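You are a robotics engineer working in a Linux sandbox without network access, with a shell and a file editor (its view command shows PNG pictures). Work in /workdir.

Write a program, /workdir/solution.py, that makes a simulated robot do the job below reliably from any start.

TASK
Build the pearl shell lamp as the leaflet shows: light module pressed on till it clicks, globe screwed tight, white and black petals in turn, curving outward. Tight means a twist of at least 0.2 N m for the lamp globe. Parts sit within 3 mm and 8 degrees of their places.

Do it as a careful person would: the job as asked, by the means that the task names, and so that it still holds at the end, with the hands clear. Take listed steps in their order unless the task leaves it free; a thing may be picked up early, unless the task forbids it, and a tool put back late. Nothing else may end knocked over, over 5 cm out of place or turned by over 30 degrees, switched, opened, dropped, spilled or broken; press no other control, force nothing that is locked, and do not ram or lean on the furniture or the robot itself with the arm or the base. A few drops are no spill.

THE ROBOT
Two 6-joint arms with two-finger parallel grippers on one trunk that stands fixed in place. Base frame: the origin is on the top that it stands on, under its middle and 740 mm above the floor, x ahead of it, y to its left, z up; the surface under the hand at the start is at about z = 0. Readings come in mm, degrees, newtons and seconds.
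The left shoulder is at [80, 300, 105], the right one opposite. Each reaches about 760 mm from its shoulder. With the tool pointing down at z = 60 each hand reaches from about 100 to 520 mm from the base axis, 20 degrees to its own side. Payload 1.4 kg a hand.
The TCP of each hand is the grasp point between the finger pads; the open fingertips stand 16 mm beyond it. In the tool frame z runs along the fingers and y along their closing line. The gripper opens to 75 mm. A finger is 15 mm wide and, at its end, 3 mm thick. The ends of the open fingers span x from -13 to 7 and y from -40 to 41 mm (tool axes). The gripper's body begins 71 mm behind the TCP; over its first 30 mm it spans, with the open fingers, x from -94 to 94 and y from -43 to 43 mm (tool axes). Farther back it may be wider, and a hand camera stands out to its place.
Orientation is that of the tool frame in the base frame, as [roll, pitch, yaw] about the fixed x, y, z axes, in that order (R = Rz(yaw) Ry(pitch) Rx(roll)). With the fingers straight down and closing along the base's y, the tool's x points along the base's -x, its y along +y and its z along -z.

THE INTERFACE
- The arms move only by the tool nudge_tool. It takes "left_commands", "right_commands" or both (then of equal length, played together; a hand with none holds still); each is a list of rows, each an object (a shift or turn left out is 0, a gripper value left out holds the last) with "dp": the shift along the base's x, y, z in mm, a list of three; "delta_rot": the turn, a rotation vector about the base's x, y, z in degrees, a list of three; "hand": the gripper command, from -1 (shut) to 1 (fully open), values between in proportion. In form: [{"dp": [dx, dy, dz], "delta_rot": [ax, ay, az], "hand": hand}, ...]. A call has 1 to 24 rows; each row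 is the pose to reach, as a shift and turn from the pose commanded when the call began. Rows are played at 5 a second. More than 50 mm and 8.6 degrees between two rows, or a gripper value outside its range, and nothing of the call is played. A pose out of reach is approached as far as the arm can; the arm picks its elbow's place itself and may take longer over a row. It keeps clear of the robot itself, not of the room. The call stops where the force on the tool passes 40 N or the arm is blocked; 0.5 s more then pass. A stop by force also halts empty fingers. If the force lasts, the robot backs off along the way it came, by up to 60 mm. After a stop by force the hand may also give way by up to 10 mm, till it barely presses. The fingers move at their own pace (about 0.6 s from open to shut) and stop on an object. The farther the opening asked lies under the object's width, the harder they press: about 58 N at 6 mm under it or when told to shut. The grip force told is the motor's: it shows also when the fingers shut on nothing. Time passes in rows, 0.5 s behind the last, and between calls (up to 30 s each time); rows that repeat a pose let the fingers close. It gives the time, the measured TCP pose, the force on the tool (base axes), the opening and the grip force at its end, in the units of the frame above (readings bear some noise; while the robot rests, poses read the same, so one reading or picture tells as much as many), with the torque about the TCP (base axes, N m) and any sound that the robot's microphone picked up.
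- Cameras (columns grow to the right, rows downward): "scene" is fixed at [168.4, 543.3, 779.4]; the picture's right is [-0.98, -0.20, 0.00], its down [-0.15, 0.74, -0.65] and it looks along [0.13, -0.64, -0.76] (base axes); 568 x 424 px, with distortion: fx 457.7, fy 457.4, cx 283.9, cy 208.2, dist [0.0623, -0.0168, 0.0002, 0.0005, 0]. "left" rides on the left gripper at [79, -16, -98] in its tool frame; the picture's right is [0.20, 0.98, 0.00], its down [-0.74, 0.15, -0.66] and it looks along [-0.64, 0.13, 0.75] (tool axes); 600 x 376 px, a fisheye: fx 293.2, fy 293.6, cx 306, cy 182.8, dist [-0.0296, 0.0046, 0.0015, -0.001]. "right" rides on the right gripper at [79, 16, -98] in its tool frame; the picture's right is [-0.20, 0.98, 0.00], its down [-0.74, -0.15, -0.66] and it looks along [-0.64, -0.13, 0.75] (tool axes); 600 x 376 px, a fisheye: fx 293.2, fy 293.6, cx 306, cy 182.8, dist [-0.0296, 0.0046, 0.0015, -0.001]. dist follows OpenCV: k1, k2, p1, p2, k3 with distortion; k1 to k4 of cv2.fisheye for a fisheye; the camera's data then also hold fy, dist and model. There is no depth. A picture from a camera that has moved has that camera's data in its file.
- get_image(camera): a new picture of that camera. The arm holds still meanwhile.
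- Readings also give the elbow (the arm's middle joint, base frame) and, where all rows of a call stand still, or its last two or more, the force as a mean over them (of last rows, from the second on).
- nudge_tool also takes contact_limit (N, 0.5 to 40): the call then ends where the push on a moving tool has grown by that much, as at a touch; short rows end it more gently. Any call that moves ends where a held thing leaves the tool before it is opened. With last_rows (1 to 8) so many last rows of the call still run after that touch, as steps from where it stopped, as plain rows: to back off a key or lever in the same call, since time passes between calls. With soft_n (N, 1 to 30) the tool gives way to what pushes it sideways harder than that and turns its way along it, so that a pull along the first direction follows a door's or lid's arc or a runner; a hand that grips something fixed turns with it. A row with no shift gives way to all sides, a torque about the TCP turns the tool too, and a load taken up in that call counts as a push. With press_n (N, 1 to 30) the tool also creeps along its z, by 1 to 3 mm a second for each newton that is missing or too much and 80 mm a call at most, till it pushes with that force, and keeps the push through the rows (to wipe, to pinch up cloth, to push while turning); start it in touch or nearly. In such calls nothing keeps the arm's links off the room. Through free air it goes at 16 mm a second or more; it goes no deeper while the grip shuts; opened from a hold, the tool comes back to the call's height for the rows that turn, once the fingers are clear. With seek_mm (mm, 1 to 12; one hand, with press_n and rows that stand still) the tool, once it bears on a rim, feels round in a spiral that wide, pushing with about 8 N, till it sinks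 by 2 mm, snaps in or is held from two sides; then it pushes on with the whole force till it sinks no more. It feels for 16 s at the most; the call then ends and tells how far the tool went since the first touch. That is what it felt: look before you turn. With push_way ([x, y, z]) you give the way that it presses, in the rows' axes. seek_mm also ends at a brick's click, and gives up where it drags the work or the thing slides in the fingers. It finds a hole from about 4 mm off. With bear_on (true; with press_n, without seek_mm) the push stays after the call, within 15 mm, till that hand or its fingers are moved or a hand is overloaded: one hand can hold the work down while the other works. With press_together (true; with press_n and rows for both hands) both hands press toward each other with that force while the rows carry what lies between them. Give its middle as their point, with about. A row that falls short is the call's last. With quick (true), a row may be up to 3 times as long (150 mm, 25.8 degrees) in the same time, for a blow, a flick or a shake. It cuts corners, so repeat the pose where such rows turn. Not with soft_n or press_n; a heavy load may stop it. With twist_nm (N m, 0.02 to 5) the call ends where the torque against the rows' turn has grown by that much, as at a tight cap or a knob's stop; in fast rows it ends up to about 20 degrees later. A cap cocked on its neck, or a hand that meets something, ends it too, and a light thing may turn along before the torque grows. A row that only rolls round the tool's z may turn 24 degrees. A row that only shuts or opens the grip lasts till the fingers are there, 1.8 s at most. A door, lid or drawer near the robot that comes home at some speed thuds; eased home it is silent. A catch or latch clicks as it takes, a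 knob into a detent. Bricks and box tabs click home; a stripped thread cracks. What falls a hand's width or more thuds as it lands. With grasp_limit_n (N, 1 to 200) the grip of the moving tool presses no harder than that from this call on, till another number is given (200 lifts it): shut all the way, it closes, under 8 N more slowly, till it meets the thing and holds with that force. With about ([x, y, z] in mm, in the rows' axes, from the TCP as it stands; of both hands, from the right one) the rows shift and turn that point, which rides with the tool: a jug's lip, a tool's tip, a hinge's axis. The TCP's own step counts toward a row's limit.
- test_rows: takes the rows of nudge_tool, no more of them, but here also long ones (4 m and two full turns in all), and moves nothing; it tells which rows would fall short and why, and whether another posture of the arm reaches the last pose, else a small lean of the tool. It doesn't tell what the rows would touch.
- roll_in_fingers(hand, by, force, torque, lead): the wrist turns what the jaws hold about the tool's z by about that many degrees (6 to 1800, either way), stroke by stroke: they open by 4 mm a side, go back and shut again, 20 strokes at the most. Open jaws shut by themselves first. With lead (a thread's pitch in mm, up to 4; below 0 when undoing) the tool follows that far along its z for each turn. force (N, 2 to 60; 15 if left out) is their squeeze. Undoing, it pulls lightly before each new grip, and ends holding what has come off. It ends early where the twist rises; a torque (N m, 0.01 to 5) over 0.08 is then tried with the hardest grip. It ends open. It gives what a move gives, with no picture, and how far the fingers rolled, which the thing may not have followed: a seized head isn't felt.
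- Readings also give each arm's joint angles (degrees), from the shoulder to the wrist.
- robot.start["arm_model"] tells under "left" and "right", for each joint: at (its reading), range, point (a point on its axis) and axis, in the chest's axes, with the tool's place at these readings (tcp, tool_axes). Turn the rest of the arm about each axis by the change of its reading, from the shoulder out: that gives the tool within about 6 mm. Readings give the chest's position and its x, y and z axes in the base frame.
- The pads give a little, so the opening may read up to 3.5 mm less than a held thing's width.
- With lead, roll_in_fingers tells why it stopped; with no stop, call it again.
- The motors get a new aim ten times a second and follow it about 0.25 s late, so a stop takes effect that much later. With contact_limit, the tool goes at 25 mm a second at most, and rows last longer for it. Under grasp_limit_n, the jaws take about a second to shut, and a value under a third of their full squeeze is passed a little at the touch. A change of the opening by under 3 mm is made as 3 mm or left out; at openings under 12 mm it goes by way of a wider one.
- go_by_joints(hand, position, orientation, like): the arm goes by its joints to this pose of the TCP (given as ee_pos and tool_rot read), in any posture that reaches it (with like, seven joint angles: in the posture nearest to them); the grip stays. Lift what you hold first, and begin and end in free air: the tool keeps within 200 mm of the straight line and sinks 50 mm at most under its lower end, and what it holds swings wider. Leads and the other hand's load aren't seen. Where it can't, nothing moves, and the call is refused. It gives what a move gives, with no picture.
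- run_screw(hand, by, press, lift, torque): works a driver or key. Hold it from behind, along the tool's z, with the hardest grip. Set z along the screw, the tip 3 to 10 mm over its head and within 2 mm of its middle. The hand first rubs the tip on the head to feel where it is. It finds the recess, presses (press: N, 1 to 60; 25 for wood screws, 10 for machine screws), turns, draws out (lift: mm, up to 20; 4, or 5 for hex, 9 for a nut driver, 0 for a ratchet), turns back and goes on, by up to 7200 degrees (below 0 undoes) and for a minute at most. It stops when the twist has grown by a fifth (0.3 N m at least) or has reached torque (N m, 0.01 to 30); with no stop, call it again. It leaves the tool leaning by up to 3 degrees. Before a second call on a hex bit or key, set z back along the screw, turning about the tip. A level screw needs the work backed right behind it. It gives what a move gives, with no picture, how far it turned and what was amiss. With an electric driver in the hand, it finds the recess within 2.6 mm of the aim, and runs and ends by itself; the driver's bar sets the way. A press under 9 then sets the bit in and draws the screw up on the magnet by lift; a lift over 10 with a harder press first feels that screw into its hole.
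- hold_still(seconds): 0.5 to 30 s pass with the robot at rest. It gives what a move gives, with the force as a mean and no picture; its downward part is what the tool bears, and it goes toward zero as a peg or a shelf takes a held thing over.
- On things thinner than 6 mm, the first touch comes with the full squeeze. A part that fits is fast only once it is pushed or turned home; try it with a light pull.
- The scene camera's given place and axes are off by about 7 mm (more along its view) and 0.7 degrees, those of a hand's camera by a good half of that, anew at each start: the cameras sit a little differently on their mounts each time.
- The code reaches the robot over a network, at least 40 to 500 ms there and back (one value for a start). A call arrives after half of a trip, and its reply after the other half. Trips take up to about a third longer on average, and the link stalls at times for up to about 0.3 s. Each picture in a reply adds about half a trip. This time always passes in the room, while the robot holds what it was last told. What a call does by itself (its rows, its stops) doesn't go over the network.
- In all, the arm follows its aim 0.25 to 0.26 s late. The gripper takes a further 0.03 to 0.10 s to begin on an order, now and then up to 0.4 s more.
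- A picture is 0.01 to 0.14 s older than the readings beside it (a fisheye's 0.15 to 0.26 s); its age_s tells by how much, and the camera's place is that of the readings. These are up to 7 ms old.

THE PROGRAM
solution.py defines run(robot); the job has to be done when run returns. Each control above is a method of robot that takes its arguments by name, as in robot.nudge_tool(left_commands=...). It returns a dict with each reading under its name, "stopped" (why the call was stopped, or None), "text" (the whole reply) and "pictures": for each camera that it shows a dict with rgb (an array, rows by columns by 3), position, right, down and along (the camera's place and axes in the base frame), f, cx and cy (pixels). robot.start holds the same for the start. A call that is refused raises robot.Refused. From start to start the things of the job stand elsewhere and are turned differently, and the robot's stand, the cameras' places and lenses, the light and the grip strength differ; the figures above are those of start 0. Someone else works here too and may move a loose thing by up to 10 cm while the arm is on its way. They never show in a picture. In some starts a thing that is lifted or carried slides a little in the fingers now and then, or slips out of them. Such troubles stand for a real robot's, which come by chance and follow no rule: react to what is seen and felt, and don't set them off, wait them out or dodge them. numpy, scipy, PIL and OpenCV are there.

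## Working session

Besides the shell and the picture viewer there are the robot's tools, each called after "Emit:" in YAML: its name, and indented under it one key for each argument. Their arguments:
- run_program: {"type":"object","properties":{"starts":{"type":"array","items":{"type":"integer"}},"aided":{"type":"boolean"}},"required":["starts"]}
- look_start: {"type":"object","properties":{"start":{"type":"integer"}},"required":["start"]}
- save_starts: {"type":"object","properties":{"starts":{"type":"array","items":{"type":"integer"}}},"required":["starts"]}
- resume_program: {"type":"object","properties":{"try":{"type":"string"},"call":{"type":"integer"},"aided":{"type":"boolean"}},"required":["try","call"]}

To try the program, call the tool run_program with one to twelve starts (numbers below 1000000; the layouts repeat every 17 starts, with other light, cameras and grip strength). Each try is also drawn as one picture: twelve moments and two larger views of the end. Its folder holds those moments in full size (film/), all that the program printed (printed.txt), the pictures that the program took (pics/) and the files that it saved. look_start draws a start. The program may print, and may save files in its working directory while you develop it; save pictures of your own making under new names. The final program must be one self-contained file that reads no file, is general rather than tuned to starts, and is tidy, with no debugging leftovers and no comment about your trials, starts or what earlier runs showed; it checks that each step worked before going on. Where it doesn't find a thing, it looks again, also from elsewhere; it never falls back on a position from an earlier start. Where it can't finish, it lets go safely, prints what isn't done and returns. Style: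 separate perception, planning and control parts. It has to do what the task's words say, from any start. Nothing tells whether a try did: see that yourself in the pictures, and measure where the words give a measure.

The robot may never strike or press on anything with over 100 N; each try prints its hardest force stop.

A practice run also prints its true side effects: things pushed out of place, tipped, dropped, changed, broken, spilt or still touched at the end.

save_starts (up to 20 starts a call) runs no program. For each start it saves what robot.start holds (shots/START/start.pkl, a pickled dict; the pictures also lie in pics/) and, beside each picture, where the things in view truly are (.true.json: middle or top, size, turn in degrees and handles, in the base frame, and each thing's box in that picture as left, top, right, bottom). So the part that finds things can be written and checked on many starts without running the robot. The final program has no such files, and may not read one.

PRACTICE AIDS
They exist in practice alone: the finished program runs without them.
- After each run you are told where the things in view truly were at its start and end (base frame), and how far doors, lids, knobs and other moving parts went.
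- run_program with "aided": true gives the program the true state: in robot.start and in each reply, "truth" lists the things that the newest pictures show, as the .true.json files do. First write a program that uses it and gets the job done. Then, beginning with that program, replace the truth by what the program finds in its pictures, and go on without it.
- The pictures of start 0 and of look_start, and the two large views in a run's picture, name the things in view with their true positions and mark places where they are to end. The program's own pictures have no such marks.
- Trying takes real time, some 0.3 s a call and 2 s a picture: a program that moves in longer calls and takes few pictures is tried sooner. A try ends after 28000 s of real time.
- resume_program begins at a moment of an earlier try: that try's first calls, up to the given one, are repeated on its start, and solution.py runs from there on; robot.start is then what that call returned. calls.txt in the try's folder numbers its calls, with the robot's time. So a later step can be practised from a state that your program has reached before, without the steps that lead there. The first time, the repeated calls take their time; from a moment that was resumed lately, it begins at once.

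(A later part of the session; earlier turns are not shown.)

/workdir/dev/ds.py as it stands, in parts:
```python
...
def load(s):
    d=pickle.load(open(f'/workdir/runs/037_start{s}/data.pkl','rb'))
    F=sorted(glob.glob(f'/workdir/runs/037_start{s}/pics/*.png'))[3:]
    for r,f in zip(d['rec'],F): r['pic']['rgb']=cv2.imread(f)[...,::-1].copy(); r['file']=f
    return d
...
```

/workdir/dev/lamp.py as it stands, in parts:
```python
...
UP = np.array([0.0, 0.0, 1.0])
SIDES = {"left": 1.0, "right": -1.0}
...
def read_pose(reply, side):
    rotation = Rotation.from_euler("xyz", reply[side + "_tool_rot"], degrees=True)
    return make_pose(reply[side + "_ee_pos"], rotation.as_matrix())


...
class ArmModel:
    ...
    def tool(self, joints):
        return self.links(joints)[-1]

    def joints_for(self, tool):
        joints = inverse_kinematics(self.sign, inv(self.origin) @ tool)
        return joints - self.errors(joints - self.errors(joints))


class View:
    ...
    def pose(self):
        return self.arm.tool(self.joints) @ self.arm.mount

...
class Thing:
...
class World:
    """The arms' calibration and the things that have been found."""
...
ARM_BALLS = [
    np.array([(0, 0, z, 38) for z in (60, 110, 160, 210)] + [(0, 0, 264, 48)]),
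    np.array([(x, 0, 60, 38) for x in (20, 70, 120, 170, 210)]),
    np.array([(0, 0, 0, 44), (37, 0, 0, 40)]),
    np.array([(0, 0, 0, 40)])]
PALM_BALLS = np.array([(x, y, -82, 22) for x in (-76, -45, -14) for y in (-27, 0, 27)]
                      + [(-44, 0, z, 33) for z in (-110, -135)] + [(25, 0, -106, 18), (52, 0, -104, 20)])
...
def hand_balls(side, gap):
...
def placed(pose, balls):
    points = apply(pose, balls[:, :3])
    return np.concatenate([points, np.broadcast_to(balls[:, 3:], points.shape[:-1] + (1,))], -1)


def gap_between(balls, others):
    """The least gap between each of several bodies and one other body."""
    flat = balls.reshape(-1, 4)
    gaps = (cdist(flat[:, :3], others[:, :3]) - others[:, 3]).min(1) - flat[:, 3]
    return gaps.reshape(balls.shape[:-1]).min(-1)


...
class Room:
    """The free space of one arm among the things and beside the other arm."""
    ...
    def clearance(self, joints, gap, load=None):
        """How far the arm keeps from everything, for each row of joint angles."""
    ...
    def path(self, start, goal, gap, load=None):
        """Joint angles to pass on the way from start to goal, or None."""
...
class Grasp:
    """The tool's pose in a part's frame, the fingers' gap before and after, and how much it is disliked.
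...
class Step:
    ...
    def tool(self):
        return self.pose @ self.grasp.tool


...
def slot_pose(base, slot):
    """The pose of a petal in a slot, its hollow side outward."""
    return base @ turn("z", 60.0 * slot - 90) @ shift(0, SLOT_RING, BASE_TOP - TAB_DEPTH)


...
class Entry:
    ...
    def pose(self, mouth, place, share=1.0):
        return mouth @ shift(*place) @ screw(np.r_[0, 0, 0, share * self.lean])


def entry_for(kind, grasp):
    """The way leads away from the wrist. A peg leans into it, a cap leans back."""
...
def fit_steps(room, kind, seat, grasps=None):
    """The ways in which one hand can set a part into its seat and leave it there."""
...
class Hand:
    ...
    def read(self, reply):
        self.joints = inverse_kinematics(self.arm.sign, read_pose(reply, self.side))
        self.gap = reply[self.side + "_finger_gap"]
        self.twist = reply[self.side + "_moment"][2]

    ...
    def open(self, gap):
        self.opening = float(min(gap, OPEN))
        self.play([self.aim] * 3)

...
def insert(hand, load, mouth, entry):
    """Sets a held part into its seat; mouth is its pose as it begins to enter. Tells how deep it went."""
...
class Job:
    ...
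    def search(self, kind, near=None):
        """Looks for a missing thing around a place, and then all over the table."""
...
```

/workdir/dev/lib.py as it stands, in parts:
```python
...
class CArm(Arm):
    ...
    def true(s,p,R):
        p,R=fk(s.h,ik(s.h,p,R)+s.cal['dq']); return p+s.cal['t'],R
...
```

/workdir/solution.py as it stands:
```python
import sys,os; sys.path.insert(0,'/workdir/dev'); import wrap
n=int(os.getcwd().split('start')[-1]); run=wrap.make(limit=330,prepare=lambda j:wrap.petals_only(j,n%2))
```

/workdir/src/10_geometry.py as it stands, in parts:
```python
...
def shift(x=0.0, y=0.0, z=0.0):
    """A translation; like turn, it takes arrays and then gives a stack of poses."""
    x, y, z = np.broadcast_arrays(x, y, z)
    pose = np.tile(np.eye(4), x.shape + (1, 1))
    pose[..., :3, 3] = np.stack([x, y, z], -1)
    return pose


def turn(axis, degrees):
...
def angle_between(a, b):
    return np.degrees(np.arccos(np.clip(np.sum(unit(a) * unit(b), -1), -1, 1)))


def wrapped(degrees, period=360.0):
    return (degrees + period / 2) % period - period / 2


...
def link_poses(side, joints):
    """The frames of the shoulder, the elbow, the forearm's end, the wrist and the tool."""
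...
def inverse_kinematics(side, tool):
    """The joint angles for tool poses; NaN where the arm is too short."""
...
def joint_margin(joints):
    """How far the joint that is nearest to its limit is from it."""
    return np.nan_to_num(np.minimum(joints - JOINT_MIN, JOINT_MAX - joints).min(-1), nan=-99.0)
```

```bash
cd /workdir; cat > dev/oor2.py <<'EOF'
"""gaps of my model at 'other arm' stops, and least gaps without a stop"""
import sys,glob,pickle,re; sys.path.insert(0,'/workdir/dev')
import wrap; from wrap import *
def balls(side,r):
    q=inverse_kinematics(SIDES[side],read_pose(r,side)); *links,tool=link_poses(SIDES[side],q)
    B=[placed(l,b) for l,b in zip(links,ARM_BALLS)]; h=placed(tool,hand_balls(side,round(r[side+'_finger_gap'])))
    n=len(h)-len(PALM_BALLS)-1
    names=sum([[f'L{i}.{j}' for j in range(len(b))] for i,b in enumerate(B)],[])+['fing']*n+[f'palm{j}' for j in range(len(PALM_BALLS))]+['cam']
    return np.concatenate(B+[h]),names
def gap(r):
    a,na=balls('left',r); b,nb=balls('right',r); D=cdist(a[:,:3],b[:,:3])-a[:,3:]-b[:,3]
    out=[]
    for fing in (0,1):
        m=np.array([x=='fing' for x in na])[:,None]|np.array([x=='fing' for x in nb])
        E=np.where(m==fing,D,1e3); i,j=np.unravel_index(E.argmin(),E.shape); out.append((round(E[i,j]),na[i],nb[j]))
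    return out
ok=[]
for d in sorted(glob.glob('/workdir/runs/0[45]*')):
    if not os.path.exists(d+'/log.pkl'): continue
    try: L=pickle.load(open(d+'/log.pkl','rb'))['log']
    except Exception: continue
    for n,name,k,r in L:
        if name!='nudge_tool': continue
        if 'meet the other arm' in r.get('text',''): print(d[-12:],n,gap(r))
        elif norm(np.array(r['left_ee_pos'])-r['right_ee_pos'])<330: ok.append((gap(r),d[-12:],n))
seen=set()
for w in (0,1):
    print('ok',w); c=0
    for g,d,n in sorted(ok,key=lambda x:x[0][w][0]):
        if (w,d,n//40) in seen: continue
        seen.add((w,d,n//40)); print('  ',d,n,g); c+=1
        if c>13: break
EOF
python3 dev/oor2.py
```

```text
047_start138 78 [(54, 'cam', 'palm8'), (74, 'fing', 'palm5')]
047_start138 87 [(53, 'cam', 'palm8'), (74, 'fing', 'palm2')]
047_start138 96 [(53, 'cam', 'palm8'), (72, 'fing', 'palm2')]
047_start138 105 [(55, 'cam', 'palm8'), (77, 'fing', 'palm5')]
047_start138 114 [(54, 'cam', 'palm8'), (75, 'fing', 'palm5')]
047_start138 123 [(52, 'cam', 'palm8'), (73, 'fing', 'palm5')]
047_start138 132 [(52, 'cam', 'palm8'), (74, 'fing', 'palm2')]
047_start138 141 [(56, 'cam', 'palm8'), (75, 'fing', 'palm5')]
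047_start138 150 [(55, 'cam', 'palm8'), (76, 'fing', 'palm5')]
047_start138 159 [(54, 'cam', 'palm8'), (73, 'fing', 'palm5')]
047_start138 168 [(55, 'cam', 'palm8'), (77, 'fing', 'palm5')]
047_start138 177 [(54, 'cam', 'palm8'), (74, 'fing', 'palm5')]
047_start138 186 [(53, 'cam', 'palm8'), (75, 'fing', 'palm5')]
047_start138 195 [(55, 'cam', 'palm8'), (73, 'fing', 'palm2')]
047_start138 204 [(50, 'cam', 'palm8'), (74, 'fing', 'palm5')]
047_start138 213 [(54, 'cam', 'palm8'), (74, 'fing', 'palm5')]
047_start138 222 [(54, 'cam', 'palm8'), (74, 'fing', 'palm5')]
047_start138 231 [(55, 'cam', 'palm8'), (77, 'fing', 'palm5')]
047_start138 240 [(52, 'cam', 'palm8'), (74, 'fing', 'palm5')]
047_start138 249 [(55, 'cam', 'palm8'), (75, 'fing', 'palm5')]
047_start138 258 [(53, 'cam', 'palm8'), (76, 'fing', 'palm2')]
047_start138 267 [(55, 'cam', 'palm8'), (76, 'fing', 'palm5')]
047_start142 84 [(44, 'palm6', 'cam'), (81, 'fing', 'cam')]
048_start150 82 [(30, 'palm0', 'palm2'), (34, 'palm0', 'fing')]
048_start152 215 [(47, 'palm6', 'cam'), (86, 'fing', 'cam')]
048_start152 216 [(45, 'palm6', 'cam'), (84, 'fing', 'cam')]
048_start152 217 [(45, 'palm6', 'cam'), (84, 'fing', 'cam')]
048_start152 264 [(48, 'palm6', 'cam'), (87, 'fing', 'cam')]
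050_start142 84 [(30, 'palm0', 'cam'), (73, 'fing', 'cam')]
050_start142 85 [(30, 'palm0', 'cam'), (73, 'fing', 'cam')]
050_start142 100 [(48, 'palm0', 'L1.2'), (75, 'fing', 'L1.2')]
050_start143 236 [(70, 'palm2', 'L3.0'), (47, 'fing', 'palm2')]
050_start143 243 [(71, 'palm0', 'L3.0'), (56, 'fing', 'palm2')]
050_start143 249 [(29, 'palm0', 'palm2'), (21, 'fing', 'palm2')]
ok 0
   046_start139 156 [(9, 'palm6', 'cam'), (40, 'fing', 'cam')]
   050_start143 218 [(10, 'cam', 'palm6'), (22, 'cam', 'fing')]
   050_start138 222 [(13, 'cam', 'palm3'), (14, 'fing', 'fing')]
   047_start136 210 [(16, 'cam', 'palm6'), (15, 'cam', 'fing')]
   046_start139 103 [(18, 'palm6', 'cam'), (47, 'fing', 'fing')]
   047_start142 168 [(19, 'cam', 'palm2'), (26, 'palm6', 'fing')]
   050_start139 220 [(21, 'palm8', 'cam'), (8, 'fing', 'palm12')]
   050_start149 168 [(22, 'palm8', 'cam'), (16, 'fing', 'cam')]
   048_start151 64 [(23, 'palm8', 'cam'), (34, 'fing', 'cam')]
   050_start139 67 [(23, 'cam', 'palm6'), (33, 'cam', 'fing')]
   047_start149 137 [(24, 'palm6', 'cam'), (16, 'fing', 'cam')]
   047_start136 64 [(25, 'palm8', 'cam'), (28, 'fing', 'cam')]
   047_start139 64 [(25, 'cam', 'palm6'), (35, 'cam', 'fing')]
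   045_start139 244 [(26, 'palm8', 'cam'), (29, 'fing', 'cam')]
ok 1
   044_start123 169 [(46, 'palm6', 'palm1'), (5, 'fing', 'fing')]
   045_start149 169 [(28, 'cam', 'palm5'), (8, 'fing', 'fing')]
   050_start139 220 [(21, 'palm8', 'cam'), (8, 'fing', 'palm12')]
   047_start139 237 [(26, 'palm8', 'cam'), (11, 'fing', 'palm12')]
   050_start143 216 [(24, 'cam', 'palm6'), (11, 'cam', 'fing')]
   050_start138 223 [(13, 'cam', 'palm3'), (13, 'fing', 'fing')]
   047_start136 62 [(26, 'palm8', 'cam'), (14, 'fing', 'cam')]
   045_start139 243 [(27, 'palm8', 'cam'), (15, 'fing', 'cam')]
   047_start136 210 [(16, 'cam', 'palm6'), (15, 'cam', 'fing')]
   047_start149 137 [(24, 'palm6', 'cam'), (16, 'fing', 'cam')]
   050_start149 168 [(22, 'palm8', 'cam'), (16, 'fing', 'cam')]
   047_start139 162 [(32, 'palm8', 'cam'), (18, 'fing', 'cam')]
   050_start139 150 [(31, 'palm8', 'cam'), (18, 'fing', 'cam')]
   050_start149 60 [(26, 'palm6', 'cam'), (18, 'fing', 'cam')]
```

```bash
cd /workdir; cat > dev/oor3.py <<'EOF'
import sys,glob,pickle,re; sys.path.insert(0,'/workdir/dev')
import wrap; from wrap import *
def grp(side,r):
    q=inverse_kinematics(SIDES[side],read_pose(r,side)); *links,tool=link_poses(SIDES[side],q)
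    B=[placed(l,b) for l,b in zip(links,ARM_BALLS)]; h=placed(tool,hand_balls(side,round(r[side+'_finger_gap'])))
    n=len(h)-len(PALM_BALLS)-1
    return dict(up=B[0],fore=B[1],w2=B[2],w3=B[3],fing=h[:n],rail=h[n:n+9],mot=h[n+9:n+11],brk=h[n+11:n+13],cam=h[-1:]),tool
def gaps(r):
    (a,ta),(b,tb)=grp('left',r),grp('right',r); o={}
    for i in a:
        for j in b:
            k=tuple(sorted((i,j))); o[k]=min(o.get(k,1e3),gap_between(a[i],b[j]))
    return o,ta,tb
ok={};st=[]
for d in sorted(glob.glob('/workdir/runs/0[45]*')):
    if not os.path.exists(d+'/log.pkl'): continue
    try: L=pickle.load(open(d+'/log.pkl','rb'))['log']
    except Exception: continue
    for n,name,k,r in L:
        if name!='nudge_tool': continue
        if 'meet the other arm' in r.get('text',''):
            if not(d.endswith('047_start138') and n>80): st.append((d[-12:],n,gaps(r),r,k))
        elif norm(np.array(r['left_ee_pos'])-r['right_ee_pos'])<330:
            for k_,v in gaps(r)[0].items(): ok[k_]=min(ok.get(k_,1e3),v)
print({'-'.join(k):round(v) for k,v in ok.items() if v<200})
for d,n,(g,ta,tb),r,k in st:
    print(d,n,[s for s in k if 'commands' in s][0][0],re.search(r'short by [^)]*',r['text']).group(0)[9:],'gaps',r['left_finger_gap'],r['right_finger_gap'],[('-'.join(k),round(g[k]),round(ok[k])) for k in sorted(g,key=lambda k:g[k]-ok[k])[:4]])
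EOF
python3 dev/oor3.py
```

```text
{'fore-up': 104, 'up-w2': 78, 'up-w3': 74, 'fing-up': 31, 'rail-up': 43, 'mot-up': 66, 'brk-up': 54, 'cam-up': 29, 'fore-fore': 90, 'fore-w2': 51, 'fore-w3': 63, 'fing-fore': 34, 'fore-rail': 39, 'fore-mot': 68, 'brk-fore': 84, 'cam-fore': 76, 'w2-w2': 55, 'w2-w3': 61, 'fing-w2': 68, 'rail-w2': 47, 'mot-w2': 66, 'brk-w2': 80, 'cam-w2': 66, 'w3-w3': 71, 'fing-w3': 54, 'rail-w3': 40, 'mot-w3': 59, 'brk-w3': 68, 'cam-w3': 44, 'fing-fing': 5, 'fing-rail': 21, 'fing-mot': 43, 'brk-fing': 8, 'cam-fing': 10, 'rail-rail': 26, 'mot-rail': 45, 'brk-rail': 11, 'cam-rail': 9, 'mot-mot': 70, 'brk-mot': 47, 'cam-mot': 35, 'brk-brk': 48, 'brk-cam': 23, 'cam-cam': 27}
047_start138 78 l 3.0 mm and 2.0 degrees gaps 3.6 0.0 [('cam-w2', 78, 66), ('brk-w3', 86, 68), ('cam-w3', 63, 44), ('brk-w2', 99, 80)]
047_start142 84 l 12.0 mm and 2.0 degrees gaps 0.0 3.5 [('cam-w2', 76, 66), ('cam-w3', 57, 44), ('brk-w3', 85, 68), ('brk-w2', 101, 80)]
048_start150 82 r 21.0 mm and 6.0 degrees gaps 3.6 0.0 [('mot-rail', 44, 45), ('mot-mot', 70, 70), ('mot-w2', 67, 66), ('w2-w3', 61, 61)]
048_start152 215 r 4.0 mm and 1.0 degrees gaps 0.0 3.5 [('cam-w2', 85, 66), ('cam-w3', 64, 44), ('brk-w3', 91, 68), ('cam-mot', 59, 35)]
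048_start152 216 r 5.0 mm and 1.0 degrees gaps 0.0 3.5 [('cam-w3', 63, 44), ('cam-w2', 85, 66), ('brk-w3', 90, 68), ('cam-mot', 58, 35)]
048_start152 217 r 5.0 mm and 1.0 degrees gaps 0.0 3.5 [('cam-w3', 63, 44), ('cam-w2', 85, 66), ('brk-w3', 90, 68), ('cam-mot', 58, 35)]
048_start152 264 r 3.0 mm and 0.0 degrees gaps 0.0 3.5 [('cam-w2', 85, 66), ('cam-w3', 64, 44), ('brk-w3', 91, 68), ('cam-mot', 59, 35)]
050_start142 84 l 9.0 mm and 2.0 degrees gaps 0.0 3.5 [('cam-w3', 44, 44), ('brk-w3', 69, 68), ('cam-w2', 70, 66), ('cam-mot', 41, 35)]
050_start142 85 r 6.0 mm and 1.0 degrees gaps 0.0 3.5 [('cam-w3', 44, 44), ('brk-w3', 69, 68), ('cam-w2', 70, 66), ('cam-mot', 41, 35)]
050_start142 100 l 12.0 mm and 2.0 degrees gaps 0.0 3.5 [('fore-rail', 48, 39), ('fore-mot', 80, 68), ('rail-up', 60, 43), ('mot-up', 90, 66)]
050_start143 236 l 20.0 mm and 6.0 degrees gaps 0.0 3.5 [('fing-w2', 75, 68), ('fing-w3', 65, 54), ('rail-w2', 71, 47), ('fing-rail', 47, 21)]
050_start143 243 r 12.0 mm and 2.0 degrees gaps 0.0 3.5 [('fing-w2', 79, 68), ('fing-w3', 69, 54), ('rail-w2', 74, 47), ('fing-mot', 74, 43)]
050_start143 249 r 25.0 mm and 4.0 degrees gaps 0.0 3.5 [('fing-rail', 21, 21), ('rail-rail', 29, 26), ('fing-mot', 49, 43), ('fing-w3', 61, 54)]
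```

```bash
cd /workdir; cat dev/sheet.py dev/jlog.py | head -40; python3 - <<'EOF'
import sys,pickle; sys.path.insert(0,'/workdir/dev')
import wrap; from wrap import *
L=pickle.load(open('/workdir/runs/050_start144/log.pkl','rb'))['log']
for n,name,k,r in L:
    if 189<n<206:
        print(n,name,k.get('camera') or '',r.get('left_ee_pos'),r.get('left_finger_gap'),r.get('left_finger_force'),r.get('left_ft_force'),r.get('stopped'),r.get('heard'))
EOF
grep -n "PICK" runs/050_start144/out.txt; ls runs/050_start144/v | tail -30 | tr '\n' ' '
```

```text
import sys,cv2,numpy as np,glob,os
# sheet.py out cols scale rot files...
out,cols,sc,rot=sys.argv[1],int(sys.argv[2]),float(sys.argv[3]),int(sys.argv[4])
ims=[]
for f in sys.argv[5:]:
    im=cv2.imread(f)
    if rot and 'scene' not in f: im=im[::-1,::-1].copy()
    im=cv2.resize(im,None,fx=sc,fy=sc,interpolation=cv2.INTER_CUBIC if sc>1 else cv2.INTER_AREA)
    cv2.putText(im,os.path.basename(f)[:-4],(5,18),0,0.55,(0,255,255),1,cv2.LINE_AA)
    ims.append(im)
H=max(i.shape[0] for i in ims);W=max(i.shape[1] for i in ims)
ims=[cv2.copyMakeBorder(i,0,H-i.shape[0],0,W-i.shape[1],0) for i in ims]
while len(ims)%cols: ims.append(ims[0]*0)
cv2.imwrite(out,np.vstack([np.hstack(ims[k:k+cols]) for k in range(0,len(ims),cols)]))
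from wrap import *
np.set_printoptions(precision=2,suppress=True,linewidth=220)
def calls(run):
    d=pickle.load(open(f'/workdir/runs/{run}/log.pkl','rb')); return d
def track(run,n0):
    job=pickle.load(open(f'/workdir/runs/{run}/ck/{n0}.pkl','rb')); aim={h:job.hands[h].poses(job.hands[h].aim) for h in SIDES}
    for n,name,k,r in calls(run)['log']:
        if n<=n0 or name!='nudge_tool': continue
        h='left' if 'left_commands' in k else 'right'; rows=k[h+'_commands']
        P=stepped(aim[h],np.array([c['dp']+c['delta_rot'] for c in rows])); aim[h]=P[-1]
        Q=inverse_kinematics(SIDES[h],P); m=inverse_kinematics(SIDES[h],read_pose(r,h))
        if r['stopped'] or 'out of reach' in r['text']: aim[h]=read_pose(r,h)
        yield n,h,Q,m,r
if __name__=='__main__':
    run,n0,a,b=sys.argv[1],*map(int,sys.argv[2:]); m0=None
    for n,h,Q,m,r in track(run,n0):
        if a<=n<=b: print(n,h[0],len(Q),'daim',Q[-1]-q0,'dq',m-m0,'err',m-Q[-1],r[h+'_ft_force'])
        m0=m;q0=Q[-1]
190 nudge_tool  [259.3, 288.6, 116.6] 0.0 21.4 [-0.3, 0.4, 0.6] None None
191 nudge_tool  [259.4, 288.6, 116.7] 0.0 22.1 [-0.2, 0.5, 0.0] None None
192 nudge_tool  [259.4, 288.6, 116.7] 0.0 22.0 [-1.0, -0.2, -0.2] None None
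193 nudge_tool  [286.2, 449.5, 77.3] 34.0 0.1 [-1.5, -2.2, -2.0] None None
194 nudge_tool  [288.7, 449.7, 78.4] 34.0 0.1 [2.4, 1.2, 0.7] None None
195 get_image left None None None None None None
196 nudge_tool  [302.3, 451.3, 44.1] 34.0 0.1 [-0.3, 0.3, 1.4] None None
197 get_image left None None None None None None
198 nudge_tool  [312.9, 453.7, 17.4] 34.0 0.0 [-0.7, 0.0, 2.3] None None
199 nudge_tool  [313.0, 453.5, 16.2] 16.1 7.8 [2.0, 1.2, 0.9] stopped in row 2 (left hand): the held thing left the tool; the commanded pose is now the measured one None
200 nudge_tool  [351.2, 460.6, 102.3] 15.8 16.6 [-5.2, -2.0, -2.3] None None
201 nudge_tool  [345.2, 456.7, 103.4] 15.8 16.4 [-6.3, -2.9, -3.1] None None
202 get_image left None None None None None None
203 nudge_tool  [320.8, 481.1, 92.0] 15.8 16.5 [3.0, 1.6, 2.0] None None
204 nudge_tool  [322.4, 481.5, 92.0] 15.8 16.2 [4.2, 1.9, 1.4] None None
205 get_image left None None None None None None
2:[42 56s] PICK white petal left cost 12.0 w 15.0 open 34.0 gc 0.0 at [184.9 489.2 11.2] down 19.5
30:[110 186s] PICK white petal left cost 22.5 w 15.0 open 25.0 gc 0.7 at [326.7 389.8 11.4] down 18.6
63:[189 299s] PICK white petal left cost 24.3 w 15.0 open 34.0 gc 2.1 at [361.6 471.9 9.5] down 23.7
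233.png 236.png 239.png 25.png 27.png 29.png 31.png 33.png 35.png 37.png 39.png 4.png 41.png 45.png 47.png 52.png 58.png 6.png 61.png 70.png 76.png 8.png 81.png 84.png 87.png 89.png 91.png 93.png 96.png 98.png 
```

```bash
cd /workdir; cat dev/plan4.py; ls shots/2 shots/2/pics; python3 -c "
import json,glob
print(open(glob.glob('shots/2/pics/*scene*.true.json')[0]).read()[:600])"; grep -n "class ArmModel" -A62 src/20_vision.py; cat src/15_shapes.py | sed -n 60,135p
```

```text
from plan1 import *
for L in map(int,sys.argv[1:]):
    W=world(L); B=W.base.pose; print(L,B[:2,3])
    def van(k,s,slot=None):
        e=entry_for(k,s.grasp); load=Load(k,s.grasp.width,inv(s.grasp.tool)); tool=e.pose(s.pose,e.landing+(e.depth+HOVER)*UP)@s.grasp.tool
        t0=time.time(); v=vantage(Room(W,s.side,W.things),tool,Posture(PARKED,load.width,placed(load.pose,part_balls(k))),load,slot); print('      vantage',difference(v,tool)[:3],'%.1f'%(time.time()-t0), 'down',angle_between(tool[:3,2],-UP).round())
    for k in ('battery','module','globe'):
        seat=B@shift(z=SEATS[k][1]); s=carry(W,W.all(k)[0],[(seat,0)]); van(k,s); W.things.append(Thing(k,seat,seat=inv(B)@seat))
    ws=white_slots(W)
    for k in ('white petal','black petal'):
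        for _ in range(3):
            sl=[i for i in W.open_slots if (i in ws)==(k[0]=='w')]
            t,i=petal_matches(W,k,sl,W.things)[1][0]; seat=slot_pose(B,i); s=carry(W,t,[(seat,0)])
            if s is not None: van(k,s,i)
            W.things.append(Thing(k,seat,seat=inv(B)@seat))
shots/2:
pics
start.pkl

shots/2/pics:
000_left.json
000_left.png
000_left.true.json
000_right.json
000_right.png
000_right.true.json
000_scene.json
000_scene.png
000_scene.true.json
{"time_s": 0.0, "things": [{"name": "lamp base", "centre": [170.0, -78.0, 31.0], "size": [172.0, 172.0, 62.0], "yaw": 109.0, "tilt": 0, "foot_top_z": [0.0, 62.0], "box": [279, 214, 323, 248]}, {"name": "lamp battery", "centre": [288.0, 86.0, 20.0], "size": [28.0, 28.0, 40.0], "yaw": -152.0, "tilt": 0, "foot_top_z": [0.0, 40.0], "box": [246, 231, 255, 243]}, {"name": "white shell petal", "centre": [157.0, 103.0, 10.0], "size": [42.0, 31.0, 98.0], "yaw": -142.0, "tilt": 108, "foot_top_z": [-20.0, 39.0], "box": [266, 247, 277, 268]}, {"name": "white shell petal", "centre": [420.0, 133.0, 15.0], "
86:class ArmModel:
87-    """Where a hand and its camera truly are for given joint readings.
88-
89-    The unknowns are six joint offsets, a shift of the arm, the sag of three joints and the camera's mount.
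90-    """
91-
92-    EXPECTED = np.r_[0, -0.1, -0.45, 0, 0, 0, 2.3, 0, 3.5, 0.85, 0.75, 0.1, 0, 0, 0, -0.3, 0.1, 0]
93-    SPREAD = np.r_[0.5, 0.4, 0.5, 2.5, 1.8, 3.5, 1.8, 1.5, 1.5, 0.25, 0.35, 0.3, 4, 4, 4, 0.3, 0.3, 0.3]
94-    MOUNT = np.array([78.5, -16.3, -97.7])
95-
96-    def __init__(self, side, start):
97-        self.side, self.sign = side, SIDES[side]
98-        self.camera = Camera(start["pictures"][side])
99-        self.told_mount = inv(read_pose(start, side)) @ picture_pose(start["pictures"][side])
100-        self.start_joints = inverse_kinematics(self.sign, read_pose(start, side))
101-        self.values = self.EXPECTED.copy()
102-
103-    @property
104-    def mount(self):
105-        return make_pose(self.MOUNT * [1, self.sign, 1], self.told_mount[:3, :3]) @ screw(self.values[12:])
106-
107-    def errors(self, joints):
108-        """True joint angles minus their readings."""
109-        lean, forearm, hand = (np.radians(np.sum(joints[..., 1:k], -1)) for k in (2, 3, 4))
110-        wrist = np.sin(hand)
111-        elbow = 0.7 * np.sin(forearm - 0.24) + 0.3 * wrist
112-        shoulder = 0.6 * (np.sin(lean) + elbow)
113-        sag = np.stack([shoulder, elbow, wrist], -1) * self.values[9:12]
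114-        return self.values[:6] + np.concatenate([0 * sag[..., :1], sag, 0 * sag[..., :2]], -1)
115-
116-    @property
117-    def origin(self):
118-        """The arm's shift; where the arm starts, its readings put the tool about right."""
119-        read, true = link_poses(self.sign, self.start_joints + [0 * self.values[:6], self.values[:6]])[-1][:, :3, 3]
120-        return shift(*(self.values[6:9] + read - true))
121-
122-    def links(self, joints):
123-        origin = self.origin
124-        return [origin @ pose for pose in link_poses(self.sign, joints + self.errors(joints))]
125-
126-    def tool(self, joints):
127-        return self.links(joints)[-1]
128-
129-    def joints_for(self, tool):
130-        joints = inverse_kinematics(self.sign, inv(self.origin) @ tool)
131-        return joints - self.errors(joints - self.errors(joints))
132-
133-
134-class View:
135-    """One picture of a hand's camera."""
136-
137-    def __init__(self, arm, picture, gap):
138-        self.arm, self.camera, self.gap = arm, arm.camera, gap
139-        self.rgb = cv2.GaussianBlur(np.ascontiguousarray(picture["rgb"]), (0, 0), 0.7)
140-        self.joints = inverse_kinematics(arm.sign, picture_pose(picture) @ inv(arm.told_mount))
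141-        self.free = self.camera.field.copy()
142-
143-    @property
144-    def pose(self):
145-        return self.arm.tool(self.joints) @ self.arm.mount
146-
147-    def mask_fingers(self):
148-        between = np.linspace(0, 1, 5)[:, None, None]

        Gives the points, the steps along the edge, the way out of the material, and the material.
        """
        faces = self.edge_faces
        front = self.facing(eye)[faces]
        border = front.all(1) & (self.materials[faces[:, 0]] != self.materials[faces[:, 1]])
        chosen = (front[:, 0] != front[:, 1]) | border
        faces, front, border = faces[chosen], front[chosen], border[chosen]
        first = np.where(border, self.materials[faces[:, 0]] < self.materials[faces[:, 1]], front[:, 0])
        inner, outer = np.where(first, faces.T, faces.T[::-1])
        points, steps = self.edge_points[chosen], self.edge_steps[chosen]
        away = np.where(border[:, None], self.centres[outer] - self.centres[inner],
                        self.normals[inner] + self.normals[outer])
        outward = unit(np.cross(steps, points - eye))
        outward *= np.sign(np.sum(outward * away, 1))[:, None]
        seen = ~self.hides(eye, points + 0.3 * outward) & (self.materials[inner] != TABLE)
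        return points[seen], steps[seen], outward[seen], self.materials[inner][seen]


BRASS, BLUE, ORANGE, CREAM, WHITE, PEARL, TEAL, WOOD, DARK, TABLE = range(10)


def turned_shape(profile, materials, around=32, spacing=3.0):
    """A body of revolution about z from (radius, height) pairs."""
    angles = np.arange(around) * 2 * np.pi / around
    return Shape([np.c_[r * np.cos(angles), r * np.sin(angles), np.full(around, z)] for r, z in profile],
                 materials, spacing)


def oblong(x0, x1, y0, y1, z):
    return [(x0, y0, z), (x1, y0, z), (x1, y1, z), (x0, y1, z)]



PETAL_SECTIONS = np.array([  # height above the tab's end, half width, offset toward the hollow side
    [16.2, 8.2, 0.1], [22.3, 11.0, 0.2], [28.3, 13.6, 0.4], [34.4, 15.9, 1.1], [40.4, 17.8, 2.1],
    [46.4, 19.2, 3.4], [52.6, 20.2, 5.0], [59.0, 20.8, 6.9], [65.3, 20.9, 9.3], [71.6, 20.3, 12.2],
    [77.9, 18.5, 15.4], [84.4, 15.7, 19.1], [90.3, 11.5, 23.3], [93.3, 8.7, 25.8], [95.7, 5.8, 27.6],
    [98.1, 1.6, 29.4]])
FINGER_SECTIONS = np.array([  # tool z; x of back and front; y of inner back, inner front, outer front, outer back
    [-65.0, -98.0, 6.5, 3.0, -1.0, 27.0, 14.0], [-40.0, -58.0, 6.2, 3.4, -0.8, 19.3, 10.0],
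    [-10.7, -29.0, 5.7, 0.9, 1.1, 7.7, 6.0], [4.7, -17.3, 5.8, 0.6, -0.2, 5.1, 4.0],
    [16.0, -5.4, 5.7, 0.3, 0.3, 3.0, 3.0]])


def petal_shape(material):
    """z runs from the end of the brass tab to the tip, y points to the hollow side."""
    def ring(z, half, y, edge, middle):
        return [(-half, y - edge, z), (0, y - middle, z), (half, y - edge, z),
                (half, y + edge, z), (0, y + middle, z), (-half, y + edge, z)]

    tab = [ring(z, 7.7, 0, 2.4, 2.4) for z in (0, 15.8)]
    blade = [ring(z, half, y, 0.3, min(1.7, half / 2)) for z, half, y in PETAL_SECTIONS]
    return Shape(tab + blade, [BRASS] * 2 + [material] * (len(blade) + 1))


def finger_shapes(gap):
    rings = np.array([[(back, a, z), (front, b, z), (front, c, z), (back, d, z)]
                      for z, back, front, a, b, c, d in FINGER_SECTIONS]) + [0, gap / 2, 0]
    return [Shape(r, [DARK] * 6) for r in (rings, rings[:, ::-1] * [1, -1, 1])]


BASE_TOP, SOCKET_TOP, SLOT_RING, TAB_DEPTH = 40.0, 62.0, 60.0, 14.0
LIGHT_RING, LIGHT_HEIGHT = 9.9, 24.5
SHAPES = {
    "base": turned_shape([(85.8, 0), (85.8, 18), (79.4, 18), (79.4, 39.4), (27, 40), (27, 43.5), (20.6, 43.5),
                          (20.6, 61)],
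                         [DARK] * 3 + [ORANGE] * 2 + [BRASS] * 4, around=48, spacing=6.0),
    "battery": turned_shape([(13.9, z) for z in (0, 32.5, 36.5, 40)], [BLUE, BLUE, WHITE, BLUE, BLUE]),
    "module": turned_shape([(18.5, 0), (18.5, 24)], [TABLE, TABLE, WHITE]),
    "globe": turned_shape([(24.5, 0), (24.5, 14), (27.8, 20), (29.2, 26), (29.2, 54), (26, 62), (21.7, 70), (16, 75),
                           (1, 78)], [BRASS] * 2 + [CREAM] * 8),
    "white petal": petal_shape(PEARL),
    "black petal": petal_shape(TEAL),
    "rack": Shape([oblong(-110, 110, -20, 20, z) for z in (0, 18)], [WOOD] * 3, spacing=5.0),
}
```

```bash
cd /workdir; cat > dev/slots.py <<'EOF'
"""feasibility of each slot for the 17 bases"""
import sys,glob,pickle,json; sys.path.insert(0,'/workdir/dev')
import wrap; from wrap import *
def truth(L):
    T={}
    for f in glob.glob(f'/workdir/shots/{L}/pics/*.true.json'):
        for t in json.load(open(f))['things']: T[(t['name'],tuple(t['centre']))]=t
    return list(T.values())
START=pickle.load(open('/workdir/shots/0/start.pkl','rb'))
def lampworld(x,y,yaw):
    W=World(START); B=shift(x,y)@turn('z',yaw); W.things.append(Thing('base',B))
    for k,z in(('battery',40),('module',62),('globe',44)): W.things.append(Thing(k,B@shift(z=z),seat=shift(z=z)))
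    return W,B
def bases():
    for L in range(17):
        b=[t for t in truth(L) if t['name']=='lamp base']
        if b: yield L,*b[0]['centre'][:2],b[0]['yaw']
if __name__=='__main__':
  for L,x,y,yaw in bases():
    if len(sys.argv)>1 and str(L) not in sys.argv[1:]: continue
    W,B=lampworld(x,y,yaw); out=[]
    for k in range(6):
        o=''
        for black in (0,1):
            th=W.things+[Thing('white petal',slot_pose(B,j)) for j in (k-1,k+1,k+3)]*black
            s=min((s for h in SIDES for s in fit_steps(Room(W,h,th),'white petal',slot_pose(B,k))),key=lambda s:s.cost,default=None)
            o+=' ----------' if s is None else ' %s%4.1f/%2.0f/%2.0f'%(s.side[0],s.cost,angle_between(s.tool[:3,2],-UP),W.arms[s.side].joints_for(s.tool)[2])
        out.append('%4.0f'%wrapped(yaw+60*k)+o)
    print('%2d %3.0f %4.0f'%(L,x,y),'|'.join(out),flush=True)
EOF
export OMP_NUM_THREADS=1 OPENBLAS_NUM_THREADS=1; time python3 dev/slots.py
```

```text
 0 367 -104   72 l 3.0/50/113 l 3.0/50/113| 132 r 2.0/38/110 r 2.0/38/110|-168 r 1.1/25/121 r 1.1/25/121|-108 r 1.1/25/108 r 1.1/25/108| -48 r 2.1/38/93 r 2.1/38/93|  12 l 4.5/63/80 l 4.5/63/80
 1 391   34   66 l 2.1/38/102 l 2.1/38/102| 126 l 1.2/25/112 l 1.2/25/112|-174 l 1.1/25/89 l 1.1/25/89|-114 r 1.4/25/98 r 1.4/25/98| -54 r 3.0/50/107 r 3.0/50/107|   6 l 4.8/63/70 l 4.8/63/70
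 2 170  -78  109 l 1.6/29/123 l 1.6/29/123| 169 ---------- ----------|-131 r 1.3/25/138 r 1.3/25/138| -71 r 1.5/25/123 r 1.5/25/123| -11 r 2.3/38/112 r 2.3/38/112|  49 l 1.5/25/85 l 1.5/25/85
 3 376  -18    4 l 4.6/63/72 l 4.6/63/72|  64 l 2.2/38/100 l 2.2/38/100| 124 l 1.4/25/109 l 1.4/25/109|-176 r 1.1/25/96 r 1.1/25/96|-116 r 1.2/25/108 r 1.2/25/108| -56 r 2.2/38/96 r 2.2/38/96
 4 219   35 -147 r 2.0/38/133 r 2.0/38/133| -87 r 1.1/25/115 r 1.1/25/115| -27 r 2.0/38/102 r 2.0/38/102|  33 l 1.9/38/114 l 1.9/38/114|  93 l 1.1/25/125 l 1.1/25/125| 153 l 1.6/29/132 l 1.6/29/132
 5 395   28  164 l 1.2/25/106 l 1.2/25/106|-136 l 2.2/38/93 l 2.2/38/93| -76 r 2.6/38/103 r 2.6/38/103| -16 r 3.6/50/55 r 3.6/50/55|  44 l 2.9/50/101 l 2.9/50/101| 104 l 1.1/25/95 l 1.1/25/95
 6 417   17  -11 r 4.6/63/68 r 4.6/63/68|  49 l 3.0/50/100 l 3.0/50/100| 109 l 1.2/25/92 l 1.2/25/92| 169 l 1.2/25/97 l 1.2/25/97|-131 r 2.0/25/104 r 2.0/25/104| -71 r 2.9/50/115 r 2.9/50/115
 7 160   23  -81 r 1.6/29/112 r 1.6/29/112| -21 r 2.0/38/111 r 2.0/38/111|  39 l 1.9/29/113 l 1.9/29/113|  99 l 1.5/29/138 l 1.5/29/138| 159 l 4.0/50/150 l 4.0/50/150|-141 r 3.5/50/154 r 3.7/50/146
 8 390  248  105 l 1.9/38/126 l 1.9/38/126| 165 l 1.2/25/132 l 1.2/25/132|-135 l 1.3/25/103 l 1.3/25/103| -75 l 2.5/38/86 l 2.5/38/86| -15 r 7.1/76/69 r 8.6/76/69|  45 l 3.4/50/90 l 3.4/50/90
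 9 379  136  166 l 1.2/25/125 l 1.2/25/125|-134 l 2.0/38/117 l 2.0/38/117| -74 r 3.6/50/106 r 3.6/50/106| -14 r 4.5/63/73 r 4.5/63/73|  46 l 2.1/38/87 l 2.1/38/87| 106 l 1.1/25/104 l 1.1/25/104
10 328 -203  -44 r 2.8/38/96 r 2.8/38/96|  16 l 4.8/63/78 l 4.8/63/78|  76 r 3.4/50/103 r 3.4/50/103| 136 r 1.7/29/119 r 1.7/29/119|-164 r 1.3/25/138 r 1.3/25/138|-104 r 1.5/25/111 r 1.5/25/111
11 190  104   73 l 1.6/29/132 l 1.6/29/132| 133 l 1.5/25/140 l 1.5/25/140|-167 l 2.9/38/135 l 2.9/38/135|-107 r 1.5/25/118 r 1.5/25/118| -47 r 2.1/38/113 r 2.1/38/113|  13 l 2.6/38/110 l 2.6/38/110
12 356  -13  -98 r 1.1/25/99 r 1.1/25/99| -38 r 2.3/38/82 r 2.3/38/82|  22 l 3.0/50/84 l 3.0/50/84|  82 l 1.3/25/81 l 1.3/25/81| 142 l 1.3/25/114 l 1.3/25/114|-158 r 1.1/25/111 r 1.1/25/111
13 305   54  174 l 1.1/25/112 l 1.1/25/112|-126 r 1.5/25/116 r 1.5/25/116| -66 r 2.1/38/113 r 2.1/38/113|  -6 r 3.1/50/73 r 3.1/50/73|  54 l 2.0/38/113 l 2.0/38/113| 114 l 1.1/25/123 l 1.1/25/123
14 377 -178   82 r 3.1/50/97 r 3.1/50/97| 142 r 1.5/25/98 r 1.5/25/98|-158 r 1.3/25/132 r 1.3/25/132| -98 r 1.6/25/96 r 1.6/25/96| -38 r 3.2/50/95 r 3.2/50/95|  22 l 4.9/63/77 l 4.9/63/77
15 328  -21  -74 r 1.7/25/85 r 1.7/25/85| -14 r 3.1/50/84 r 3.1/50/84|  46 l 2.1/38/95 l 2.1/38/95| 106 l 1.1/25/108 l 1.1/25/108| 166 l 1.1/25/99 l 1.1/25/99|-134 r 1.3/25/125 r 1.3/25/125
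16 192   44  164 l 2.1/38/140 l 2.1/38/140|-136 r 2.0/38/134 r 2.0/38/134| -76 r 1.0/25/111 r 1.0/25/111| -16 r 2.0/38/96 r 2.0/38/96|  44 l 1.9/29/113 l 1.9/29/113| 104 l 1.2/25/135 l 1.2/25/135
real	0m8.208s
user	0m7.859s
sys	0m0.219s
```

```bash
cd /workdir; cat > dev/slots2.py <<'EOF'
from slots import *
W,B=lampworld(170,-78,109); seat=slot_pose(B,1)
for h in SIDES:
    room=Room(W,h,W.things)
    for name,along in (('72',shift(0,12.4,72)@turn('x',155)),('55',shift(0,5.7,55)@turn('x',163))):
      for swing in range(-90,91,15):
        for flip in (0,180):
            g=Grasp(along@turn('y',swing)@turn('z',flip)@PAD,36,3.8); e=entry_for('white petal',g)
            T=np.array([seat@g.tool,e.pose(seat@shift(z=14),e.landing)@g.tool,seat@g.tool@shift(z=-50)])
            q=room.arm.joints_for(T); m=joint_margin(q)
            if m.min()>-12: print(h,name,swing,flip,'q',f1(q[0].round()),'margin',f1(m),'clear',f1(room.clearance(np.nan_to_num(q),23)))
EOF
cd dev; python3 slots2.py
```

```text
left 72 -90 0 q [ 74. 1. 170. -81. 63. -25.] margin [ 5.1 25.4 -4. ] clear [ 3.1 4. -21.2]
left 72 -75 0 q [ 81. -17. 161. -41. 77. -29.] margin [13.6 39.7 8.3] clear [-17.9 6.3 10.2]
left 72 -60 0 q [ 87. -19. 149. -13. 90. -28.] margin [26.4 55.6 24. ] clear [-28.1 7.6 -20.6]
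left 72 -45 0 q [ 92. -12. 134. 9. 100. -25.] margin [41.2 46.4 41.4] clear [-22. 7.8 -43.4]
left 72 -30 0 q [ 94. -2. 117. 29. 108. -19.] margin [57.6 26.6 48.2] clear [-48. 7.2 -49.2]
left 72 -15 0 q [ 96. 11. 99. 50. 113. -12.] margin [38.1 5.6 27.3] clear [-52. 2.8 -74.3]
left 72 0 0 q [ 96. 26. 79. 71. 115. -5.] margin [16.7 27.9 4.6] clear [-52.7 7.5 -68.5]
left 55 -90 0 q [ 71. 10. 169. -89. 60. -17.] margin [-1.3 23.2 -4.7] clear [-15.8 -1.2 -19.8]
left 55 -75 0 q [ 76. -12. 161. -45. 70. -23.] margin [13.5 37.9 7.8] clear [-0.8 -1.5 23.6]
left 55 -60 0 q [ 82. -16. 149. -15. 81. -24.] margin [26.4 54.2 23.8] clear [-9.8 -0.6 -3.6]
left 55 -45 0 q [ 86. -10. 134. 8. 91. -23.] margin [41.2 46.7 41.3] clear [ -3.7 0.3 -21.5]
left 55 -30 0 q [ 89. 0. 117. 29. 98. -19.] margin [57.5 26.7 49.1] clear [-20.1 1.2 -24.5]
left 55 -15 0 q [ 91. 13. 100. 49. 103. -14.] margin [39.2 5.8 29. ] clear [-27.8 1.5 -41.2]
left 55 0 0 q [ 92. 27. 80. 69. 107. -9.] margin [18.7 28. 7.2] clear [-29.2 2. -41.5]
right 72 -15 180 q [ 92. 20. 93. 88. 110. 20.] margin [ 0.4 14.3 -11.7] clear [-31. 7.5 -44.4]
right 72 0 180 q [ 95. 7. 105. 75. 114. 18.] margin [13.2 26.5 1.1] clear [-53.4 7.6 -73.1]
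right 72 15 180 q [ 99. -7. 118. 61. 118. 14.] margin [26.7 15. 13.6] clear [-27.9 7.1 -42.3]
right 72 30 180 q [102. -21. 131. 47. 122. 10.] margin [40.7 29. 25.5] clear [-22.9 7.2 -17. ]
right 72 45 180 q [105. -36. 145. 32. 126. 3.] margin [30.1 43. 36.6] clear [-2.9 7.8 17.8]
right 72 60 180 q [108. -52. 159. 17. 127. -6.] margin [15.8 33.3 22.7] clear [-5.3 7.7 -8. ]
right 72 75 180 q [107. -71. 173. 4. 124. -16.] margin [ 1.7 19.5 4.4] clear [-10.5 6.2 -38.9]
right 55 -15 180 q [ 87. 18. 97. 82. 104. 13.] margin [ 6.4 18.2 -5.4] clear [ -6.2 1.3 -16.9]
right 55 0 180 q [ 89. 5. 110. 68. 107. 11.] margin [19.5 30.7 7.8] clear [-25.3 1.9 -38.3]
right 55 15 180 q [ 92. -9. 122. 55. 109. 8.] margin [32.9 18.3 20.4] clear [ -8.7 1.5 -21.3]
right 55 30 180 q [ 94. -24. 136. 41. 112. 5.] margin [39.3 32. 32.3] clear [-6.7 1.1 -2.4]
right 55 45 180 q [ 96. -39. 149. 28. 114. 1.] margin [25.8 43.2 32.1] clear [8.4 0.2 6.8]
right 55 60 180 q [ 98. -56. 163. 15. 115. -5.] margin [12.1 29.5 18. ] clear [-14.9 -0.5 -14.1]
right 55 75 180 q [ 97. -77. 176. 6. 111. -12.] margin [-1.4 15.7 -8.9] clear [-21.8 -0.9 -51.3]
```

```bash
cd /workdir; cat > dev/slots3.py <<'EOF'
from slots import *
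for x,y in [(150,0),(165,0),(150,-60),(165,-40),(130,-110),(180,0),(200,0),(150,-160),(180,-220),(230,-260),(300,-270),(400,-260),(430,-200),(440,-100),(450,0)]:
    c=[]
    for a in range(0,360,10):
        W,B=lampworld(x,y,a)
        th=W.things+[Thing('white petal',slot_pose(B,j)) for j in (-1,1,3)]
        c.append(min((s.cost for h in SIDES for s in fit_steps(Room(W,h,th),'white petal',slot_pose(B,0))),default=99))
    print('%3d %4d'%(x,y),''.join('#' if v>50 else '%d'%min(v,9) for v in c),f1(np.reshape(c,(6,6)).max(0)),flush=True)
EOF
cd dev; time python3 slots3.py
```

```text
150    0 21111111111133445###5443311111111111 [99. 99. 5.2 4.8 5.2 99. ]
165    0 21111111111122334###4332211111111111 [99. 99. 4.8 3.4 4.8 99. ]
150  -60 2211111111423448#####321111111111112 [99. 99. 99. 8.5 99. 99. ]
165  -40 22111111111213348#533321111111111112 [ 5.7 3.4 3.1 4.7 9. 99. ]
130 -110 222221233143458953##42212#2111111222 [99. 99. 8.1 9.1 5.5 3.5]
180    0 221111111111112334943321111111111112 [13.3 5. 3.4 3. 3.4 5. ]
200    0 221111111111111134743111111111111112 [7.2 4.8 3. 2. 3. 4.8]
150 -160 222221111122234333############6#3333 [99. 99. 99. 99. 99. 99.]
180 -220 44433333####543347###############854 [99. 99. 99. 99. 99. 99.]
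230 -260 75444445#4322254446#######23235###87 [99. 99. 99. 99. 99. 99.]
300 -270 87776543221111111111111111112223#### [ 8.2 7.9 99. 99. 99. 99. ]
400 -260 ##9875332111111111111111111112234### [99. 99. 9.1 99. 99. 99. ]
430 -200 #877774332221111111111111111222334## [99. 8.9 7.9 7.8 99. 99. ]
440 -100 884444444322222211111111111222222348 [8.2 8. 4.9 4.5 4.6 8.4]
450    0 854432222211122211111222111222223445 [8.6 5.5 4.6 4.2 4.6 5.5]
real	0m46.997s
user	0m40.101s
sys	0m6.449s
```

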